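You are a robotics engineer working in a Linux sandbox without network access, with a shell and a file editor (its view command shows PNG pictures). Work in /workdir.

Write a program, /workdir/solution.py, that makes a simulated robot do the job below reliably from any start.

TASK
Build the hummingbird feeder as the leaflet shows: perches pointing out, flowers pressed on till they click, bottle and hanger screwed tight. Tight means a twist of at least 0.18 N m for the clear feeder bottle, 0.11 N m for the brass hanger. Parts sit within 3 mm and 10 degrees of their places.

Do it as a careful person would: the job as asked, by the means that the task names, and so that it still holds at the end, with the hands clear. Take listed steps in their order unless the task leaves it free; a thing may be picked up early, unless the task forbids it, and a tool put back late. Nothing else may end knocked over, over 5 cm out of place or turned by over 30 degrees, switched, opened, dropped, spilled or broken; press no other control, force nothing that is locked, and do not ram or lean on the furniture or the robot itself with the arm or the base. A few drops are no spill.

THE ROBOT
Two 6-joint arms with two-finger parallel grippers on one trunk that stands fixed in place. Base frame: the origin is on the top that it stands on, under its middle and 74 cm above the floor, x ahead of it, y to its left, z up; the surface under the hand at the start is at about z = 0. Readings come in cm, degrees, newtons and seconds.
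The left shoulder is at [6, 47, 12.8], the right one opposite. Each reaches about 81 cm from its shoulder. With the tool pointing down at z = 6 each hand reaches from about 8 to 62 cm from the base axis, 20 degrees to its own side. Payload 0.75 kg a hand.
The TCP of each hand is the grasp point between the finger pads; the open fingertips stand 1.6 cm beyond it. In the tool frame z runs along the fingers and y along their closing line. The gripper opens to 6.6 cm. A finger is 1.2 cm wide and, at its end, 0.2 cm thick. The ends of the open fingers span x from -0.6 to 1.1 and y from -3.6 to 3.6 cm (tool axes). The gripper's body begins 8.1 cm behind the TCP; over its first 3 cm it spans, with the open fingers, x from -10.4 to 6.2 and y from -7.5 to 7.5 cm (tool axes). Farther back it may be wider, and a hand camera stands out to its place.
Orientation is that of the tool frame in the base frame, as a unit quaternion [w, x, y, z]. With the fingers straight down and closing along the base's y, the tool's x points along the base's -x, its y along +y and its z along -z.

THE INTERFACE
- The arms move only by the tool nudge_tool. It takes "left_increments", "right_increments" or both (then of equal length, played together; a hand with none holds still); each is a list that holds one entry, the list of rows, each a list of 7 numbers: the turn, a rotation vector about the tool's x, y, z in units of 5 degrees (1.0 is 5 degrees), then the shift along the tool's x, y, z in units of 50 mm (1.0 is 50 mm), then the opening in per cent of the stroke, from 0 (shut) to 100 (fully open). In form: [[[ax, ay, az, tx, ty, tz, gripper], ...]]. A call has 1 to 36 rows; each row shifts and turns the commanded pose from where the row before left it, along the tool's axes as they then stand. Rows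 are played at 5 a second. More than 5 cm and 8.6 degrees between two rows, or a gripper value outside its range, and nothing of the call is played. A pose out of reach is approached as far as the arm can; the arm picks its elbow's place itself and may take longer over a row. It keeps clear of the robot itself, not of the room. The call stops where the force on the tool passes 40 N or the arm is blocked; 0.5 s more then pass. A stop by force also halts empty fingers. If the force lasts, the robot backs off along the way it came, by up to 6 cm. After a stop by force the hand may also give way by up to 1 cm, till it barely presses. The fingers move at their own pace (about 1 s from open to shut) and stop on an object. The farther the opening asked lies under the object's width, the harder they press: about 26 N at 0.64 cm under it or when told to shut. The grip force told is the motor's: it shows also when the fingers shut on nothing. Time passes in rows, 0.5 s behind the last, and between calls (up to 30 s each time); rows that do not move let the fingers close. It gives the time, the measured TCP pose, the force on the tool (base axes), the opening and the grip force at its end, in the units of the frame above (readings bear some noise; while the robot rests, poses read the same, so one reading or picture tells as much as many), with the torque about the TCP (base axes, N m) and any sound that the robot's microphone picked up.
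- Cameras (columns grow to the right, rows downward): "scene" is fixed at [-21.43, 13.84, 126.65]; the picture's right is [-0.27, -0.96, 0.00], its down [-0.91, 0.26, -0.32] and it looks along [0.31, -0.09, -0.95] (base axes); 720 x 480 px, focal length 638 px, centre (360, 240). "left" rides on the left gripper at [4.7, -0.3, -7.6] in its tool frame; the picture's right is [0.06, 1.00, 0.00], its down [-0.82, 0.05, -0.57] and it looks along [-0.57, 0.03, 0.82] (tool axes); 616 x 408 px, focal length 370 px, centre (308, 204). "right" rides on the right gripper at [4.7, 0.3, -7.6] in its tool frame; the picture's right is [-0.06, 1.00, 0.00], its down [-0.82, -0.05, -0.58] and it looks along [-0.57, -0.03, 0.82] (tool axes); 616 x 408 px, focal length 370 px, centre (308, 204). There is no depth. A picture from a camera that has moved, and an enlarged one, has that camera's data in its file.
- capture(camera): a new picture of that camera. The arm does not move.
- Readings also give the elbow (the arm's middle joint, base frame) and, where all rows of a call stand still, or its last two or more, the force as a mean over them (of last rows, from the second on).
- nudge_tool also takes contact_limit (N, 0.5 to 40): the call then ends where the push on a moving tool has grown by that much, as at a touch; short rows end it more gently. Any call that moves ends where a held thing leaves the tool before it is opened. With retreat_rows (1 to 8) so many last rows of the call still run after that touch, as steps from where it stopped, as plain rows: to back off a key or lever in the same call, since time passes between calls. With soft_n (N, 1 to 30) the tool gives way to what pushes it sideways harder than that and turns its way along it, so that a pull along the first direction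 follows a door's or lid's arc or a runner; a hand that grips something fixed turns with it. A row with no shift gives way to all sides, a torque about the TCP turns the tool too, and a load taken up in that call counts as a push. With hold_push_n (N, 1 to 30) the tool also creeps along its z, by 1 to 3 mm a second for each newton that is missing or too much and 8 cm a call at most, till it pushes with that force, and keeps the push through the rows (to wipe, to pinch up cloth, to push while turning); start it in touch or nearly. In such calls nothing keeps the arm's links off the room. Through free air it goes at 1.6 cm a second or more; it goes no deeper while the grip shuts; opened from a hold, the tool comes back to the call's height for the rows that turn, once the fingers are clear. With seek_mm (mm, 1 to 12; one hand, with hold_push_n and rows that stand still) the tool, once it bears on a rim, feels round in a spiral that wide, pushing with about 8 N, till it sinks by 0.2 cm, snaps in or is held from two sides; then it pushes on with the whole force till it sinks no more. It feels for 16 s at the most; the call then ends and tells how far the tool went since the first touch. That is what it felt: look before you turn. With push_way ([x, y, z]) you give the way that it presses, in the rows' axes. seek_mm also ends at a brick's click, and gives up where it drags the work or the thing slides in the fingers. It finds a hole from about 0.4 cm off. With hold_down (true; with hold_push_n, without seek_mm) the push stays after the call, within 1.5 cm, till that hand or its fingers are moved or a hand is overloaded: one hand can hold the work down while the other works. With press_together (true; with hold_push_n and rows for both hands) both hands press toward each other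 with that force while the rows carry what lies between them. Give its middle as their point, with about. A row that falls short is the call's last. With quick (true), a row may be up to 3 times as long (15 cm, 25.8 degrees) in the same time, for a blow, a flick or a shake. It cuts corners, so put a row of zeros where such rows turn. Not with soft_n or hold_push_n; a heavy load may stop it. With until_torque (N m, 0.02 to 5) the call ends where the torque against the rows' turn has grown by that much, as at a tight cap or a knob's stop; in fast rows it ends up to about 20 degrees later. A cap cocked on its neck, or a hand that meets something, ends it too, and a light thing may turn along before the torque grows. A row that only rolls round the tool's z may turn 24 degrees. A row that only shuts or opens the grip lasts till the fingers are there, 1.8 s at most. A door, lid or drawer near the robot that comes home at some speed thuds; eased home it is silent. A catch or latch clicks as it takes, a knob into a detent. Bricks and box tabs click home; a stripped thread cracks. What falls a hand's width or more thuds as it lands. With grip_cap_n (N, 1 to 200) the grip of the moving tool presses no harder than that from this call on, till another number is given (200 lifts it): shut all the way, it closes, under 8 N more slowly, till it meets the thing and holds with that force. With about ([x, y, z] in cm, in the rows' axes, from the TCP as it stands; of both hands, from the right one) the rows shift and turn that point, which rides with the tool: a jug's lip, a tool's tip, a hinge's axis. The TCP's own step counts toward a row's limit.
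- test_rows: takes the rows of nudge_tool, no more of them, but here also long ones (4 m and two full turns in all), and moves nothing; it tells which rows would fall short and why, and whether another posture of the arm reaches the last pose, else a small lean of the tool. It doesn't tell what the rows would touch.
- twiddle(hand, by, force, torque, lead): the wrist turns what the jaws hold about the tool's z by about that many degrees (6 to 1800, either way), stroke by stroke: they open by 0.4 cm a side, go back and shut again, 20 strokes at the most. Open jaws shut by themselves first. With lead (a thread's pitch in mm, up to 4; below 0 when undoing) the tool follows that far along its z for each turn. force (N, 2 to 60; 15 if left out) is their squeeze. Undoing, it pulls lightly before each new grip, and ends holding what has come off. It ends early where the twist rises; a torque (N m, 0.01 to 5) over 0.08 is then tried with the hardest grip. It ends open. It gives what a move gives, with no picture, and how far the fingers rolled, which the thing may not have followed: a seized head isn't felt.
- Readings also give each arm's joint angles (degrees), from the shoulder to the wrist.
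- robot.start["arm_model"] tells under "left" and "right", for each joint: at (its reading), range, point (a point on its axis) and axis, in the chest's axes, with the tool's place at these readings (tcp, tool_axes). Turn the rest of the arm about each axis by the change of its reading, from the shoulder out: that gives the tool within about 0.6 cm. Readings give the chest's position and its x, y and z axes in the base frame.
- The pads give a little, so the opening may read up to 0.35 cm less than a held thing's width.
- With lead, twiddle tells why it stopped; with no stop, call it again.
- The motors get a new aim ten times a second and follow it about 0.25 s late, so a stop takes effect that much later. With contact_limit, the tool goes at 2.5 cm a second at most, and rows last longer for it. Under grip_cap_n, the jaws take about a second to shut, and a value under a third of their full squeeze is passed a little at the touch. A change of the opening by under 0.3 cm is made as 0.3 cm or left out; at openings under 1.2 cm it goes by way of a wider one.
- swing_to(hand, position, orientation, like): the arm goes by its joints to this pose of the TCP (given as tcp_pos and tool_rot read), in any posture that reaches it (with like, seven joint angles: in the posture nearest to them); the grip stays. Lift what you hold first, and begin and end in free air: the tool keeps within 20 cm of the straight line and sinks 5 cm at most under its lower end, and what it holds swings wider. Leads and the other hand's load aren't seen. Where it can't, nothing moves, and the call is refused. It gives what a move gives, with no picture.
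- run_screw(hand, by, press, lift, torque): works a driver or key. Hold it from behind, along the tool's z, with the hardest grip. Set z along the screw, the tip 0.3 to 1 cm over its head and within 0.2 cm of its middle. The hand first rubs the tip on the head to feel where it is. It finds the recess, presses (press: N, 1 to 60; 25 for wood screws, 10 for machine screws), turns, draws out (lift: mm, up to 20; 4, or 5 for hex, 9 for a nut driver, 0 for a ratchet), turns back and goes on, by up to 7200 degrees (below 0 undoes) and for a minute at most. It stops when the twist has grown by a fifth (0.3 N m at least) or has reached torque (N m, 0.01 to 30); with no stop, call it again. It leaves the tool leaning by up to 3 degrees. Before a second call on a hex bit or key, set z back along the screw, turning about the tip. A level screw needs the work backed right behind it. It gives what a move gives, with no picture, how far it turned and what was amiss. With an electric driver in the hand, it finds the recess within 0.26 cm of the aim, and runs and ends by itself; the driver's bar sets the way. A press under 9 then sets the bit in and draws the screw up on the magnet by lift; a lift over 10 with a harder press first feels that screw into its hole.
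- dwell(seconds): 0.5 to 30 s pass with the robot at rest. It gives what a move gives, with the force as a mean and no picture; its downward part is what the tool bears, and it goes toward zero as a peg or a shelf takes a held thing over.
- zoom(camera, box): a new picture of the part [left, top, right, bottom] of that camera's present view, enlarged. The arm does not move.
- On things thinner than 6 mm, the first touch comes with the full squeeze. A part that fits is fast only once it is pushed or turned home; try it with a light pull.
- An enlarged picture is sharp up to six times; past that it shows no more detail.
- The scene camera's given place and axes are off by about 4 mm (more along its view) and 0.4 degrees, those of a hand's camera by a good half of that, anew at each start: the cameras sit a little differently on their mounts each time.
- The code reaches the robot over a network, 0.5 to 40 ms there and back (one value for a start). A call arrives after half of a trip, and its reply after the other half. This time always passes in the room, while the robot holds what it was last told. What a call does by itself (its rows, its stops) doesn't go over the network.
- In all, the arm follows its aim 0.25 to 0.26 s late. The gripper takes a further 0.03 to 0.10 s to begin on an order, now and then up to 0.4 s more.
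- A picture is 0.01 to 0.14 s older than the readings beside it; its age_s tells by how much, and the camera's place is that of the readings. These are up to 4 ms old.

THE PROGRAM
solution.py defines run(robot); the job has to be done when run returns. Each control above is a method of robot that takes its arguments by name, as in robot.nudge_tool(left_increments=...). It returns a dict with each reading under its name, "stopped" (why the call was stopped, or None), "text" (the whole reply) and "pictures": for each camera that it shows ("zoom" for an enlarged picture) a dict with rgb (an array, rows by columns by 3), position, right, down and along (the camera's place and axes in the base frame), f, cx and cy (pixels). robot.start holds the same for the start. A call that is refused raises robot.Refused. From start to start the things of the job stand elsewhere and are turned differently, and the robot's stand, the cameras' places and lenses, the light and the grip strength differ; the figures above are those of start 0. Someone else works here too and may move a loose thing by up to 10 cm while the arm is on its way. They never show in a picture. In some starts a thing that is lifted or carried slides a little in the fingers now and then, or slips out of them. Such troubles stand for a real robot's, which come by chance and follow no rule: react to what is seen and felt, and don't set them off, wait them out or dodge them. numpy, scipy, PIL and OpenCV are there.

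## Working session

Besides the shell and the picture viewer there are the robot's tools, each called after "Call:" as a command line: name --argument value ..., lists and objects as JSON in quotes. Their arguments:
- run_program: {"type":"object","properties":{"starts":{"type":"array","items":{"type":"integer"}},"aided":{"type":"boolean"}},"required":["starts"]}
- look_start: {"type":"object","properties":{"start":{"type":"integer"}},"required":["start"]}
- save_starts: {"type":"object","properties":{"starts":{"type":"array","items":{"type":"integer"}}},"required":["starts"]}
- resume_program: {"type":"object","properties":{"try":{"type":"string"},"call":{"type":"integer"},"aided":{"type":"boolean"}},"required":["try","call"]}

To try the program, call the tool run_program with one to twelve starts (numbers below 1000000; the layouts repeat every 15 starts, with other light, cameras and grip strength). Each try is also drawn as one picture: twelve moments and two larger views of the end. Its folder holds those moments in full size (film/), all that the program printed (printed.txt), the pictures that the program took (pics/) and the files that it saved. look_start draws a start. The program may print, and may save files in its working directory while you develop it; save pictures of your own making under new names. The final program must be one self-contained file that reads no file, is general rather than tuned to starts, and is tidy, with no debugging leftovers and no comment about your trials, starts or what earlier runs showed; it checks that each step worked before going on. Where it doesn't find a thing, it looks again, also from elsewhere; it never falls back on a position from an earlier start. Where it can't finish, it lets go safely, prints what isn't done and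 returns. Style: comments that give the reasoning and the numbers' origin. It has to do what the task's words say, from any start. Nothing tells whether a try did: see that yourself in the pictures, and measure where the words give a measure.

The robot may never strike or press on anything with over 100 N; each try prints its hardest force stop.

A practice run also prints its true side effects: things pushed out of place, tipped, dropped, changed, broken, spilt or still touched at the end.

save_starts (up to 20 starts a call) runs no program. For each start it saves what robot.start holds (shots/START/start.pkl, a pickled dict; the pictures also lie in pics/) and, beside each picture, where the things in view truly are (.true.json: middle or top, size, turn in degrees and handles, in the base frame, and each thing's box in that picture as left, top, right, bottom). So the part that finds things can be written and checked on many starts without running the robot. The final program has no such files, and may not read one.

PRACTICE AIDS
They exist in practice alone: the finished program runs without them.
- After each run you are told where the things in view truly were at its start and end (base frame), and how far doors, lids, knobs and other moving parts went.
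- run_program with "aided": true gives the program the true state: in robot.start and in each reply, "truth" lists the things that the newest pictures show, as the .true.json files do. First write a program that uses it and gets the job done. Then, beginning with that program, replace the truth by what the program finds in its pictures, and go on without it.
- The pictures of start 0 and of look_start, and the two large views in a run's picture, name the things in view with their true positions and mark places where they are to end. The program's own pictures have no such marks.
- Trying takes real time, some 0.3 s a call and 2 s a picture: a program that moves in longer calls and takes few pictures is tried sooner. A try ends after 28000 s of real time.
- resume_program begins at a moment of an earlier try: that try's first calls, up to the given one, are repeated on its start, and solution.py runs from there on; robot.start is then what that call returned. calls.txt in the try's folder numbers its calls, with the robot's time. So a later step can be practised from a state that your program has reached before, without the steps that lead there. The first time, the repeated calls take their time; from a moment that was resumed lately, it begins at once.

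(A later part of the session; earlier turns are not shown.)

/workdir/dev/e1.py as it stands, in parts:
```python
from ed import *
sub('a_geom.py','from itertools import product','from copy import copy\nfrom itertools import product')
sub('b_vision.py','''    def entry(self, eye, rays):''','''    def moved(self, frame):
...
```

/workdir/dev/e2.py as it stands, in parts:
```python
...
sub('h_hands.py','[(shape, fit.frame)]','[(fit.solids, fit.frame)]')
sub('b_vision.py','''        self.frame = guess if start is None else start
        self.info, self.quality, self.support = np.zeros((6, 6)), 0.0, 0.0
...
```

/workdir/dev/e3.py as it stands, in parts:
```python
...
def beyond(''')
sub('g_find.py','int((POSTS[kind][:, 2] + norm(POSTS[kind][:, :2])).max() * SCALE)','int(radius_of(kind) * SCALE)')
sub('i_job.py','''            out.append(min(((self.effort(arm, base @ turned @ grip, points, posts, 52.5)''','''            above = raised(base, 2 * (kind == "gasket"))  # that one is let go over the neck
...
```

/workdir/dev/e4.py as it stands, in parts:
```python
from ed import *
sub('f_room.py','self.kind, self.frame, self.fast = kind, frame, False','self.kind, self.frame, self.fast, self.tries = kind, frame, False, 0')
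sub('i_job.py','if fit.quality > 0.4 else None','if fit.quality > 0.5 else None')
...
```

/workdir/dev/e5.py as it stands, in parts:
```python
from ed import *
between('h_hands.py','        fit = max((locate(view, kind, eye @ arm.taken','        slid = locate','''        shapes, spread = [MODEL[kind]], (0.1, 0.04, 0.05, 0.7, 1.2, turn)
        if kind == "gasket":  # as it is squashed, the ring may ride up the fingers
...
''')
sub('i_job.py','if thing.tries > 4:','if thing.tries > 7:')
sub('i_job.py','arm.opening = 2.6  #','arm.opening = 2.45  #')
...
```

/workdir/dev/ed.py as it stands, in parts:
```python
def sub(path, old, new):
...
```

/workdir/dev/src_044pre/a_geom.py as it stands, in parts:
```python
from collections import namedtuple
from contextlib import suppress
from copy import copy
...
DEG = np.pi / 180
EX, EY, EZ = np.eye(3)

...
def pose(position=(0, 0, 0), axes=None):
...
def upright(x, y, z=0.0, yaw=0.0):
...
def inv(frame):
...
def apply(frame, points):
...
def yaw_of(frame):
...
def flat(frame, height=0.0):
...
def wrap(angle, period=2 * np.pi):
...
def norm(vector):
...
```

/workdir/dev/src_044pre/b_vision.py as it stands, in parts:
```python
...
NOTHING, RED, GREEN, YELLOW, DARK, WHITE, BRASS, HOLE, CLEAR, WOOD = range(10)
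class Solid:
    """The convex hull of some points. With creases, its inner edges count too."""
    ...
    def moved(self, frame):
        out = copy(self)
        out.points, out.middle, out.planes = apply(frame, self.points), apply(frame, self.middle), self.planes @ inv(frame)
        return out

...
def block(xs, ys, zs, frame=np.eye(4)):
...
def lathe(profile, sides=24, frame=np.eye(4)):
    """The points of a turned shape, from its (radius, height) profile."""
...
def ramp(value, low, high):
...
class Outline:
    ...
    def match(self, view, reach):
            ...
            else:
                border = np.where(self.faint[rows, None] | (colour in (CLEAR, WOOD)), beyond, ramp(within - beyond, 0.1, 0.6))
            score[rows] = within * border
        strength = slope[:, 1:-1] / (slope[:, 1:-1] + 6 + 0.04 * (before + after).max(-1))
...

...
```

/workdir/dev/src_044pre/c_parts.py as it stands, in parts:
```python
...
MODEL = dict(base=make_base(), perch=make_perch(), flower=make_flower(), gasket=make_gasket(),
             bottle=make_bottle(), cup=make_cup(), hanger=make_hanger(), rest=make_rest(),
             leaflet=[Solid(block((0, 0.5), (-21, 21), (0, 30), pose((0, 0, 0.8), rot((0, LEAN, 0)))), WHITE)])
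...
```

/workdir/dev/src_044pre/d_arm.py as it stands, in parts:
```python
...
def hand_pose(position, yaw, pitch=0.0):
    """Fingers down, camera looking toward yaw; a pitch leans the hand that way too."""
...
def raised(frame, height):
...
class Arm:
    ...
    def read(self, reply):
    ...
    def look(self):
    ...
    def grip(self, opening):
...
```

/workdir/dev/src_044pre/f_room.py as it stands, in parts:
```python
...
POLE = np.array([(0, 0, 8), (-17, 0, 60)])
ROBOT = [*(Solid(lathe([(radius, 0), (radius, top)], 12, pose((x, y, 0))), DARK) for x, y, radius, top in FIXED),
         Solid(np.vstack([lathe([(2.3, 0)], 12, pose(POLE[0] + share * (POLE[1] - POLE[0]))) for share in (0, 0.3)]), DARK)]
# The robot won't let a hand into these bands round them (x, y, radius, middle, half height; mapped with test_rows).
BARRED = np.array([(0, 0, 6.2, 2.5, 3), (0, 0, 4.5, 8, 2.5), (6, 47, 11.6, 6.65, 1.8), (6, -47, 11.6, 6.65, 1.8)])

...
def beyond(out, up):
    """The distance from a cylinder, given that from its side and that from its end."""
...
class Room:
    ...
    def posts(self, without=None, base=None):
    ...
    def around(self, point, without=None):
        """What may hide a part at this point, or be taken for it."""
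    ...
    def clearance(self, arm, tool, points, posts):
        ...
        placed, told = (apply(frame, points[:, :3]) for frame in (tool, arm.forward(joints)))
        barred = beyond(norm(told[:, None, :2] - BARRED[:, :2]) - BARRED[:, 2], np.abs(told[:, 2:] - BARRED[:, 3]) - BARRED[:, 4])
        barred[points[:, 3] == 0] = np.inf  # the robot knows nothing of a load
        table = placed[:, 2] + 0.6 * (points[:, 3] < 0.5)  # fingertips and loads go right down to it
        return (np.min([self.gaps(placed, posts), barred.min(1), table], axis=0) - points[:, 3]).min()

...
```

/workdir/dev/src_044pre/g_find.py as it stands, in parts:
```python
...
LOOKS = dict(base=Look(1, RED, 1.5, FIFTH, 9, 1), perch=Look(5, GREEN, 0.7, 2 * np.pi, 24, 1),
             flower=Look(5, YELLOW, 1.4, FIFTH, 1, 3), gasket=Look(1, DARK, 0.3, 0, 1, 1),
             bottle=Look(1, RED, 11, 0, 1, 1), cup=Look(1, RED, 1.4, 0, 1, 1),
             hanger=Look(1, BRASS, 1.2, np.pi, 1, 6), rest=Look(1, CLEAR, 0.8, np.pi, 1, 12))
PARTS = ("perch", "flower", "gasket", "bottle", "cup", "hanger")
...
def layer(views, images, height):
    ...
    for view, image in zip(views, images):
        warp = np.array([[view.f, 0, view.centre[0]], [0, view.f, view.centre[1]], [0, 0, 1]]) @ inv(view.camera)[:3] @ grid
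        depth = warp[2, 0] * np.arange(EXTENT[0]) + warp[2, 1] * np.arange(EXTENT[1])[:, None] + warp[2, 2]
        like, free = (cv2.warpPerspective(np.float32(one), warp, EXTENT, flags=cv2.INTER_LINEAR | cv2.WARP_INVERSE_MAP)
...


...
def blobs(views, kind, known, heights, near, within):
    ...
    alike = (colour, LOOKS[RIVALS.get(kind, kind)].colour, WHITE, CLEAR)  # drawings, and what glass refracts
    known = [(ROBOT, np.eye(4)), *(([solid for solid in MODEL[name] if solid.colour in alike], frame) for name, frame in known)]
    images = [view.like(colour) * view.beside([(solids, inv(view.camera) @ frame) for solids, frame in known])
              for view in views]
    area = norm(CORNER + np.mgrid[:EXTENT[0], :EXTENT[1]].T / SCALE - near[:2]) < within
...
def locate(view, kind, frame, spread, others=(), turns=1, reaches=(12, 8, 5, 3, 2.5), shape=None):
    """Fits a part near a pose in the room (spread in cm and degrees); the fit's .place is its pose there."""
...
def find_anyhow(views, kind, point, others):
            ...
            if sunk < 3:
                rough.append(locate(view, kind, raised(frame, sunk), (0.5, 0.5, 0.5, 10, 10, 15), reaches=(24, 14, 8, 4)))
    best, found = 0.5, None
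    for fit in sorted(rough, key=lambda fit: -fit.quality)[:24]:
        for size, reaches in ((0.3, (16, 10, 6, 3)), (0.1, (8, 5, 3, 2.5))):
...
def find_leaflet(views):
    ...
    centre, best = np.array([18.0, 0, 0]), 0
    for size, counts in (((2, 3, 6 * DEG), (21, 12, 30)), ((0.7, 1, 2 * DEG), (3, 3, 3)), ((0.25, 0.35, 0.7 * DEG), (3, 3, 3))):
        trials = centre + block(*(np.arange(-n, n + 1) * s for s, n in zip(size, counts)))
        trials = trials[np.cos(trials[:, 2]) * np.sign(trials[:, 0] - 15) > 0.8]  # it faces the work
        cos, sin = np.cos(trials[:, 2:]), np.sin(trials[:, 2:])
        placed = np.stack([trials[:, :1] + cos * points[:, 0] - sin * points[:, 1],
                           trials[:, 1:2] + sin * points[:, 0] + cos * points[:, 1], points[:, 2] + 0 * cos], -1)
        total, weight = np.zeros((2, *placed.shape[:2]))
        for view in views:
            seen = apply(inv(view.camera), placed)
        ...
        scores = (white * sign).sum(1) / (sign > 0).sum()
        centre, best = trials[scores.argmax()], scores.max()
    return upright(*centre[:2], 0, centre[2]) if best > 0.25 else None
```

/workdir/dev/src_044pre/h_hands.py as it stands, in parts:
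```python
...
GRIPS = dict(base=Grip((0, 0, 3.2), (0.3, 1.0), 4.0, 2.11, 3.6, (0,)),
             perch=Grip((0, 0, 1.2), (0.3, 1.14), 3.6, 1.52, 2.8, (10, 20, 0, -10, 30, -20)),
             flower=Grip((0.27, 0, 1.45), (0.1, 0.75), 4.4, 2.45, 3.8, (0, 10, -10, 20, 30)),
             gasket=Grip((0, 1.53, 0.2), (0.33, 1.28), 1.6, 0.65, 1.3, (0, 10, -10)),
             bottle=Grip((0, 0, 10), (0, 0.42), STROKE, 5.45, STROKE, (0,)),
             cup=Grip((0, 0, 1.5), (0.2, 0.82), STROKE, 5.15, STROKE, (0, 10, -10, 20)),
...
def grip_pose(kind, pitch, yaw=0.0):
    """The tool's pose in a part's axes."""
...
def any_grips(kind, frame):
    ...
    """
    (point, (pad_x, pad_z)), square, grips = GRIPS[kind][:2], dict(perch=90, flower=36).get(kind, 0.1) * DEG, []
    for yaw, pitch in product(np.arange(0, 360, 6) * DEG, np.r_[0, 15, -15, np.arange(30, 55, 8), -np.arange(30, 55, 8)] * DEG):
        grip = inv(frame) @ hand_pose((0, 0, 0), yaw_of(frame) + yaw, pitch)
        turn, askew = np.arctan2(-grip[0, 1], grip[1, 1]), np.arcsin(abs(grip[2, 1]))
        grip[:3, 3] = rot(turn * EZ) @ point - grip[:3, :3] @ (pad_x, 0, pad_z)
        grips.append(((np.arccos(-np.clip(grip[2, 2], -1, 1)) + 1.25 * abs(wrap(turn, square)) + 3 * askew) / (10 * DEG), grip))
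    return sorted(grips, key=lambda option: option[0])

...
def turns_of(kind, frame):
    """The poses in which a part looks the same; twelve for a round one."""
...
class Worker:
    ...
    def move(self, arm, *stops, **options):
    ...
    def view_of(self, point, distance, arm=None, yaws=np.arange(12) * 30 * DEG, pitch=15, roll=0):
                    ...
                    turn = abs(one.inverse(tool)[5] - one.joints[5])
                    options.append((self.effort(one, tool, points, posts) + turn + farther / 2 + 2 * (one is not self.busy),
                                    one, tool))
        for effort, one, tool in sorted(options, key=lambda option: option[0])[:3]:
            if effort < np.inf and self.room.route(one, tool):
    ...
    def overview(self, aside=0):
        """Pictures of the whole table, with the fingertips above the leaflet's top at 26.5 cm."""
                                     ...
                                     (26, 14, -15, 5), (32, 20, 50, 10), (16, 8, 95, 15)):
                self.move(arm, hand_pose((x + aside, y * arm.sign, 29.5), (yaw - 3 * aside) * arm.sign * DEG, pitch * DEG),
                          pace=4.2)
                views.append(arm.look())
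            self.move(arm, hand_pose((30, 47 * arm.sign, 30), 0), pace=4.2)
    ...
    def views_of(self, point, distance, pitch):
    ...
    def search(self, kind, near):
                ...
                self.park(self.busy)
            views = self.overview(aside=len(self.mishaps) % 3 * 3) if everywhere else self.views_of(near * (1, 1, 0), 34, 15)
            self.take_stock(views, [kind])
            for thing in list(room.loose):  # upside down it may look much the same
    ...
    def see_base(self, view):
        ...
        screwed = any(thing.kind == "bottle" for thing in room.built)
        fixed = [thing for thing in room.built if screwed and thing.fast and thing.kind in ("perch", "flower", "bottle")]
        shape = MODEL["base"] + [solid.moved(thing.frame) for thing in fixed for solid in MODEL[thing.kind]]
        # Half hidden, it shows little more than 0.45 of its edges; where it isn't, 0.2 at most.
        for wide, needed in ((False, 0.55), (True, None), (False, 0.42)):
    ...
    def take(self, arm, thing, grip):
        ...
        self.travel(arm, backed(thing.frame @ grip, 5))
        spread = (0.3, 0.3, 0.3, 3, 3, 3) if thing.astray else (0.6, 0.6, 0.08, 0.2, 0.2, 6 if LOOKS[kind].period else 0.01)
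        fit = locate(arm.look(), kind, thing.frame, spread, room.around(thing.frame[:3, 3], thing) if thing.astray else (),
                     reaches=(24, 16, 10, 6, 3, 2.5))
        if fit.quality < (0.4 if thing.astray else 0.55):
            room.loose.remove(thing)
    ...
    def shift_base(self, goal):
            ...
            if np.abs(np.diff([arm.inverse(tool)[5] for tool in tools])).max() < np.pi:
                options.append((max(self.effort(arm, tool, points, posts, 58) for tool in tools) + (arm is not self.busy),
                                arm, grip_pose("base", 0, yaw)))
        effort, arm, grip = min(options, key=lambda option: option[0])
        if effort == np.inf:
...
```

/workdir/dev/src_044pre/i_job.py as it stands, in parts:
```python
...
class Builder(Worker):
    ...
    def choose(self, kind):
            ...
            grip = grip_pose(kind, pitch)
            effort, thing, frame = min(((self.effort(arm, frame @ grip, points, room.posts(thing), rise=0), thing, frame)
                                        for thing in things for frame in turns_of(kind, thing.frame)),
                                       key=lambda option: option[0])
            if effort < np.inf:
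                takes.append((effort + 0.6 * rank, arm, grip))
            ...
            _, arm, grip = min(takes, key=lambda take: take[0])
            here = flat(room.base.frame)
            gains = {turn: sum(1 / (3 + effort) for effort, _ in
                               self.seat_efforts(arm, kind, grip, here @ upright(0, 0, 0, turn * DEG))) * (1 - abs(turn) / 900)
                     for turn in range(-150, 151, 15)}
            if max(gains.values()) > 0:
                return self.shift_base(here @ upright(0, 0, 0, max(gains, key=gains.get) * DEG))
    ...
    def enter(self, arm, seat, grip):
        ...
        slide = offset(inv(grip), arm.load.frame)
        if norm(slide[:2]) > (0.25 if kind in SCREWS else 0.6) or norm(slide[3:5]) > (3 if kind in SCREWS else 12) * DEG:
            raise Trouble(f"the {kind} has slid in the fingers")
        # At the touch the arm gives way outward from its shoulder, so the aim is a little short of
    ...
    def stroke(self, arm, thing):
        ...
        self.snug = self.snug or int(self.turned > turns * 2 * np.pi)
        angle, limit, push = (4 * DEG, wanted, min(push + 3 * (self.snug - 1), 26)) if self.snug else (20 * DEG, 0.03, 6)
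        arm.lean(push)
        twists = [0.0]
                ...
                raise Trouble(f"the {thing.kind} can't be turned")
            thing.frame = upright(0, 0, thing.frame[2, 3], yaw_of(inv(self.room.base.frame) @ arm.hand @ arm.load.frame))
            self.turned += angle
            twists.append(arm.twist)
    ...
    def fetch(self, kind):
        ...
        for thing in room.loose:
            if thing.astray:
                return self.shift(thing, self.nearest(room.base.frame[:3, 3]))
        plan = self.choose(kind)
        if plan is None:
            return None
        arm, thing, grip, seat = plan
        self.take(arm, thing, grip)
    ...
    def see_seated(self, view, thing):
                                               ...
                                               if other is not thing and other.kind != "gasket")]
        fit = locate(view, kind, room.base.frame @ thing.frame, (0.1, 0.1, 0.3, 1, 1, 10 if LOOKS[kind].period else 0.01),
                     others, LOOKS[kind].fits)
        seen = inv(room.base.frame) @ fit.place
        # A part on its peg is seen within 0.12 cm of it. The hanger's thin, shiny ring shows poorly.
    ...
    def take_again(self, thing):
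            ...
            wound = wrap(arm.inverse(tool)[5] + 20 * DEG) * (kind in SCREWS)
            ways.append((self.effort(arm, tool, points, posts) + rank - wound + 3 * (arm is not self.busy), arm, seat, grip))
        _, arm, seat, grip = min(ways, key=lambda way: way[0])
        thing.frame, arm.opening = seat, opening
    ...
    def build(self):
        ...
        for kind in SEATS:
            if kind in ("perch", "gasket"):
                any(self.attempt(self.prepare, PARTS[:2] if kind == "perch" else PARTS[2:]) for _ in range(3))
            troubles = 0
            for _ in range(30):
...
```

```bash
cd /workdir/dev; python3 - <<'E'
from ed import *
sub('a_geom.py','from collections import namedtuple\n','''"""Builds the hummingbird feeder in the leaflet's order: perches, flowers, gasket, bottle, ant cup, hanger.

The hands truly lie up to 6 degrees off their readings, and the parts fit to about a
millimetre. So each arm is first calibrated on pictures of the feeder's base, and each
part is lined up in a picture that shows it together with its seat. A step counts as
done only when it is seen to be, and heard (a flower's click) or felt (a screw's twist).
After a trouble the hand is cleared, missing parts are looked for, and the step is redone.
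"""

from collections import namedtuple
''')
sub('a_geom.py',"EX, EY, EZ = np.eye(3)","EX, EZ = np.eye(3)[[0, 2]]")
sub('b_vision.py',"""        out.points, out.middle, out.planes = apply(frame, self.points), apply(frame, self.middle), self.planes @ inv(frame)
""","""        out.points, out.middle = apply(frame, self.points), apply(frame, self.middle)
        out.planes = self.planes @ inv(frame)
""")
sub('b_vision.py',"""                border = np.where(self.faint[rows, None] | (colour in (CLEAR, WOOD)), beyond, ramp(within - beyond, 0.1, 0.6))
""","""                alike = self.faint[rows, None] | (colour in (CLEAR, WOOD))
                border = np.where(alike, beyond, ramp(within - beyond, 0.1, 0.6))
""")
sub('f_room.py',"""         Solid(np.vstack([lathe([(2.3, 0)], 12, pose(POLE[0] + share * (POLE[1] - POLE[0]))) for share in (0, 0.3)]), DARK)]
""","""         Solid(np.vstack([lathe([(2.3, 0)], 12, pose(end)) for end in (POLE[0], (0.7, 0.3) @ POLE)]), DARK)]
""")
sub('f_room.py',"""        barred = beyond(norm(told[:, None, :2] - BARRED[:, :2]) - BARRED[:, 2], np.abs(told[:, 2:] - BARRED[:, 3]) - BARRED[:, 4])
""","""        barred = beyond(norm(told[:, None, :2] - BARRED[:, :2]) - BARRED[:, 2],
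                        np.abs(told[:, 2:] - BARRED[:, 3]) - BARRED[:, 4])
""")
sub('f_room.py',"""# The robot won't let a hand into these bands round them (x, y, radius, middle, half height; mapped with test_rows).
""","""# The robot itself refuses to take a hand into these bands round them (x, y, radius, middle, half height).
""")
sub('g_find.py',"""        warp = np.array([[view.f, 0, view.centre[0]], [0, view.f, view.centre[1]], [0, 0, 1]]) @ inv(view.camera)[:3] @ grid
""","""        lens = np.array([[view.f, 0, view.centre[0]], [0, view.f, view.centre[1]], [0, 0, 1]])
        warp = lens @ inv(view.camera)[:3] @ grid
""")
sub('g_find.py',"""    known = [(ROBOT, np.eye(4)), *(([solid for solid in MODEL[name] if solid.colour in alike], frame) for name, frame in known)]
""","""    known = [(ROBOT, np.eye(4)),
             *(([solid for solid in MODEL[name] if solid.colour in alike], frame) for name, frame in known)]
""")
sub('g_find.py',"""                rough.append(locate(view, kind, raised(frame, sunk), (0.5, 0.5, 0.5, 10, 10, 15), reaches=(24, 14, 8, 4)))
""","""                rough.append(locate(view, kind, raised(frame, sunk), (0.5, 0.5, 0.5, 10, 10, 15),
                                    reaches=(24, 14, 8, 4)))
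""")
sub('g_find.py',"""    for size, counts in (((2, 3, 6 * DEG), (21, 12, 30)), ((0.7, 1, 2 * DEG), (3, 3, 3)), ((0.25, 0.35, 0.7 * DEG), (3, 3, 3))):
        trials = centre + block(*(np.arange(-n, n + 1) * s for s, n in zip(size, counts)))
        trials = trials[np.cos(trials[:, 2]) * np.sign(trials[:, 0] - 15) > 0.8]  # it faces the work
        cos, sin = np.cos(trials[:, 2:]), np.sin(trials[:, 2:])
        placed = np.stack([trials[:, :1] + cos * points[:, 0] - sin * points[:, 1],
                           trials[:, 1:2] + sin * points[:, 0] + cos * points[:, 1], points[:, 2] + 0 * cos], -1)
""","""    for size, counts in (((2, 3, 6 * DEG), (21, 12, 30)), ((0.7, 1, 2 * DEG), (3, 3, 3)),
                         ((0.25, 0.35, 0.7 * DEG), (3, 3, 3))):  # grids of (x, y, yaw), each finer than the last
        grid = centre + block(*(np.arange(-n, n + 1) * s for s, n in zip(size, counts)))
        grid = grid[np.cos(grid[:, 2]) * np.sign(grid[:, 0] - 15) > 0.8]  # it faces the work
        cos, sin = np.cos(grid[:, 2:]), np.sin(grid[:, 2:])
        placed = np.stack([grid[:, :1] + cos * points[:, 0] - sin * points[:, 1],
                           grid[:, 1:2] + sin * points[:, 0] + cos * points[:, 1], points[:, 2] + 0 * cos], -1)
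""")
sub('g_find.py',"centre, best = trials[scores.argmax()], scores.max()","centre, best = grid[scores.argmax()], scores.max()")
sub('h_hands.py',"""    (point, (pad_x, pad_z)), square, grips = GRIPS[kind][:2], dict(perch=90, flower=36).get(kind, 0.1) * DEG, []
    for yaw, pitch in product(np.arange(0, 360, 6) * DEG, np.r_[0, 15, -15, np.arange(30, 55, 8), -np.arange(30, 55, 8)] * DEG):
""","""    (point, (pad_x, pad_z)), grips = GRIPS[kind][:2], []
    square = dict(perch=90, flower=36).get(kind, 0.1) * DEG  # every so far round, the jaws lie flat on it
    pitches = np.array([0, 15, -15, 30, 38, 46, 54, -30, -38, -46, -54]) * DEG
    for yaw, pitch in product(np.arange(0, 360, 6) * DEG, pitches):
""")
sub('h_hands.py',"""        grips.append(((np.arccos(-np.clip(grip[2, 2], -1, 1)) + 1.25 * abs(wrap(turn, square)) + 3 * askew) / (10 * DEG), grip))
""","""        slant = np.arccos(-np.clip(grip[2, 2], -1, 1))
        grips.append(((slant + 1.25 * abs(wrap(turn, square)) + 3 * askew) / (10 * DEG), grip))
""")
sub('h_hands.py',"""                    options.append((self.effort(one, tool, points, posts) + turn + farther / 2 + 2 * (one is not self.busy),
                                    one, tool))
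""","""                    effort = self.effort(one, tool, points, posts) + turn + farther / 2 + 2 * (one is not self.busy)
                    options.append((effort, one, tool))
""")
sub('h_hands.py',"""                self.move(arm, hand_pose((x + aside, y * arm.sign, 29.5), (yaw - 3 * aside) * arm.sign * DEG, pitch * DEG),
                          pace=4.2)
""","""                tool = hand_pose((x + aside, y * arm.sign, 29.5), (yaw - 3 * aside) * arm.sign * DEG, pitch * DEG)
                self.move(arm, tool, pace=4.2)
""")
sub('h_hands.py',"""            views = self.overview(aside=len(self.mishaps) % 3 * 3) if everywhere else self.views_of(near * (1, 1, 0), 34, 15)
""","""            aside = len(self.mishaps) % 3 * 3  # each time from other places
            views = self.overview(aside) if everywhere else self.views_of(near * (1, 1, 0), 34, 15)
""")
sub('h_hands.py',"""        fixed = [thing for thing in room.built if screwed and thing.fast and thing.kind in ("perch", "flower", "bottle")]
""","""        fixed = [thing for thing in room.built
                 if screwed and thing.fast and thing.kind in ("perch", "flower", "bottle")]
""")
sub('h_hands.py',"""        spread = (0.3, 0.3, 0.3, 3, 3, 3) if thing.astray else (0.6, 0.6, 0.08, 0.2, 0.2, 6 if LOOKS[kind].period else 0.01)
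        fit = locate(arm.look(), kind, thing.frame, spread, room.around(thing.frame[:3, 3], thing) if thing.astray else (),
                     reaches=(24, 16, 10, 6, 3, 2.5))
""","""        if thing.astray:
            spread, others = (0.3, 0.3, 0.3, 3, 3, 3), room.around(thing.frame[:3, 3], thing)
        else:
            spread, others = (0.6, 0.6, 0.08, 0.2, 0.2, 6 if LOOKS[kind].period else 0.01), ()
        fit = locate(arm.look(), kind, thing.frame, spread, others, reaches=(24, 16, 10, 6, 3, 2.5))
""")
sub('h_hands.py',"""                options.append((max(self.effort(arm, tool, points, posts, 58) for tool in tools) + (arm is not self.busy),
                                arm, grip_pose("base", 0, yaw)))
""","""                effort = max(self.effort(arm, tool, points, posts, 58) for tool in tools) + (arm is not self.busy)
                options.append((effort, arm, grip_pose("base", 0, yaw)))
""")
sub('i_job.py',"""            effort, thing, frame = min(((self.effort(arm, frame @ grip, points, room.posts(thing), rise=0), thing, frame)
                                        for thing in things for frame in turns_of(kind, thing.frame)),
                                       key=lambda option: option[0])
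""","""            ways = [(self.effort(arm, frame @ grip, points, room.posts(thing), rise=0), thing, frame)
                    for thing in things for frame in turns_of(kind, thing.frame)]
            effort, thing, frame = min(ways, key=lambda way: way[0])
""")
sub('i_job.py',"""            here = flat(room.base.frame)
            gains = {turn: sum(1 / (3 + effort) for effort, _ in
                               self.seat_efforts(arm, kind, grip, here @ upright(0, 0, 0, turn * DEG))) * (1 - abs(turn) / 900)
                     for turn in range(-150, 151, 15)}
""","""            here, gains = flat(room.base.frame), {}
            for turn in range(-150, 151, 15):  # the turn of the base that puts most seats within easy reach
                efforts = self.seat_efforts(arm, kind, grip, here @ upright(0, 0, 0, turn * DEG))
                gains[turn] = sum(1 / (3 + effort) for effort, _ in efforts) * (1 - abs(turn) / 900)
""")
sub('i_job.py',"""        if norm(slide[:2]) > (0.25 if kind in SCREWS else 0.6) or norm(slide[3:5]) > (3 if kind in SCREWS else 12) * DEG:
""","""        shift, tilt = (0.25, 3) if kind in SCREWS else (0.6, 12)  # a screw has to stay on the tool's axis
        if norm(slide[:2]) > shift or norm(slide[3:5]) > tilt * DEG:
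""")
sub('i_job.py',"""        angle, limit, push = (4 * DEG, wanted, min(push + 3 * (self.snug - 1), 26)) if self.snug else (20 * DEG, 0.03, 6)
""","""        if self.snug:
            angle, limit, push = 4 * DEG, wanted, min(push + 3 * (self.snug - 1), 26)
        else:
            angle, limit, push = 20 * DEG, 0.03, 6
""")
sub('i_job.py',"""            thing.frame = upright(0, 0, thing.frame[2, 3], yaw_of(inv(self.room.base.frame) @ arm.hand @ arm.load.frame))
""","""            yaw = yaw_of(inv(self.room.base.frame) @ arm.hand @ arm.load.frame)
            thing.frame = upright(0, 0, thing.frame[2, 3], yaw)
""")
sub('i_job.py',"""        fit = locate(view, kind, room.base.frame @ thing.frame, (0.1, 0.1, 0.3, 1, 1, 10 if LOOKS[kind].period else 0.01),
                     others, LOOKS[kind].fits)
""","""        spread = (0.1, 0.1, 0.3, 1, 1, 10 if LOOKS[kind].period else 0.01)
        fit = locate(view, kind, room.base.frame @ thing.frame, spread, others, LOOKS[kind].fits)
""")
sub('i_job.py',"""            ways.append((self.effort(arm, tool, points, posts) + rank - wound + 3 * (arm is not self.busy), arm, seat, grip))
""","""            effort = self.effort(arm, tool, points, posts) + rank - wound + 3 * (arm is not self.busy)
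            ways.append((effort, arm, seat, grip))
""")
sub('i_job.py',"""            if kind in ("perch", "gasket"):
                any(self.attempt(self.prepare, PARTS[:2] if kind == "perch" else PARTS[2:]) for _ in range(3))
""","""            # The small parts lie on one side of the table and the others opposite, so the base is placed twice.
            for _ in range(3 if kind in ("perch", "gasket") else 0):
                if self.attempt(self.prepare, PARTS[:2] if kind == "perch" else PARTS[2:]):
                    break
""")
E
cd ..; awk 'length>120 {print FILENAME":"FNR": "length}' src/*.py; grep -n "EY" src/*.py dev/trace.py | head; dev/mk.sh; ls runs | tail -3; python3 - <<'E'
import json,glob
# is the claim "small parts on one side, the others opposite" true for all layouts?
import pickle,re
for r in sorted(glob.glob('/workdir/runs/04[23]_*')):
    t=open(r+'/trace.txt').read()
    out=[]
    for k in ('perch','flower','gasket','bottle','cup','hanger'):
        m=re.findall(r'find %s (.*)'%k,t)
        ys=[float(y) for x,y in re.findall(r'\((-?[\d.]+) (-?[\d.]+)',m[1] if len(m)>1 else m[0])]
        out.append('%s %.0f'%(k[0],sum(ys)/max(1,len(ys))))
    print(r[-12:],out)
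E
```

```text
043_start134
043_start141
044_start127
042_start112 ['p 27', 'f 18', 'g -17', 'b -19', 'c -28', 'h -24']
042_start117 ['p 23', 'f 16', 'g -12', 'b -14', 'c -34', 'h -23']
042_start120 ['p 29', 'f 26', 'g -14', 'b -15', 'c -24', 'h -30']
042_start121 ['p 27', 'f 23', 'g 0', 'b -15', 'c -24', 'h -29']
042_start122 ['p 31', 'f 14', 'g -12', 'b -18', 'c -23', 'h 0']
042_start123 ['p 29', 'f 20', 'g -18', 'b -20', 'c -31', 'h -31']
042_start124 ['p 28', 'f 20', 'g -11', 'b -14', 'c -25', 'h -29']
042_start125 ['p 28', 'f 23', 'g -17', 'b -11', 'c -30', 'h -19']
042_start126 ['p 31', 'f 20', 'g -16', 'b -16', 'c -25', 'h -28']
042_start131 ['p 26', 'f 21', 'g -20', 'b -15', 'c -17', 'h -30']
043_start125 ['p 28', 'f 24', 'g -17', 'b -11', 'c -30', 'h -19']
043_start127 ['p 28', 'f 18', 'g -17', 'b -19', 'c -28', 'h -24']
043_start128 ['p -28', 'f -21', 'g 16', 'b 18', 'c 32', 'h 30']
043_start129 ['p 28', 'f 22', 'g -16', 'b -12', 'c -20', 'h -19']
043_start130 ['p 28', 'f 14', 'g -10', 'b -20', 'c -22', 'h -24']
043_start132 ['p 23', 'f 16', 'g -13', 'b -14', 'c -34', 'h -23']
043_start133 ['p 28', 'f 23', 'g -8', 'b -8', 'c -26', 'h -24']
043_start134 ['p 29', 'f 23', 'g -18', 'b -19', 'c -29', 'h -29']
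043_start141 ['p 31', 'f 12', 'g -16', 'b -15', 'c -25', 'h -28']
```

```bash
cd /workdir; ls -la runs/044_start127 runs/043_start141; ls runs | grep 044; tail -5 runs/044_start127/printed.txt; tail -3 runs/044_start127/calls.txt
```

```text
runs/043_start141:
total 52804
drwxr-xr-x   4 agent agent     4096 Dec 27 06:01 .
drwxr-xr-x 109 agent agent     4096 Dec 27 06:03 ..
-rw-r--r--   1 agent agent    16507 Jan  1  1970 calls.txt
drwxr-xr-x   2 agent agent     4096 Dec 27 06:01 film
-rw-r--r--   1 agent agent  1499000 Jan  1  1970 film.png
-rw-r--r--   1 agent agent 52360358 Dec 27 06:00 log.pkl
drwxr-xr-x   2 agent agent    12288 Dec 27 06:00 pics
-rw-r--r--   1 agent agent      113 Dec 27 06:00 printed.txt
-rw-r--r--   1 agent agent   102968 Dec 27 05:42 solution.py
-rw-r--r--   1 agent agent    51803 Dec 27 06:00 trace.txt

runs/044_start127:
total 1620
drwxr-xr-x   4 agent agent    4096 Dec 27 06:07 .
drwxr-xr-x 109 agent agent    4096 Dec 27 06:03 ..
-rw-r--r--   1 agent agent    4780 Jan  1  1970 calls.txt
drwxr-xr-x   2 agent agent    4096 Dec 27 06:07 film
-rw-r--r--   1 agent agent 1624708 Jan  1  1970 film.png
drwxr-xr-x   2 agent agent    4096 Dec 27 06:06 pics
-rw-r--r--   1 agent agent     261 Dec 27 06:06 printed.txt
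-rw-r--r--   1 agent agent     212 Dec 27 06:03 solution.py
044_start127
{'name': 'feeder base', 'centre': [16.8, 1.7, 2.0], 'size': [16.3, 15.5, 4.0], 'yaw': -87.0, 'tilt': 0, 'foot_top_z': [0.0, 4.0]}
{'name': 'yellow flower', 'centre': [12.6, 1.4, 4.3], 'size': [2.6, 2.6, 1.6], 'yaw': -159.0, 'tilt': 2, 'foot_top_z': [3.5, 5.2]}
221 380.4 s nudge_tool
222 380.4 s capture
223 380.4 s capture
```

```bash
cd /workdir/dev; python3 - <<'E'
from ed import *
sub('i_job.py',"# The small parts lie on one side of the table and the others opposite, so the base is placed twice.","# The base is placed for the arm nearest to the ten small parts, and later for that nearest the rest.")
E
cd ..; dev/mk.sh
```

```text
(no output)
```

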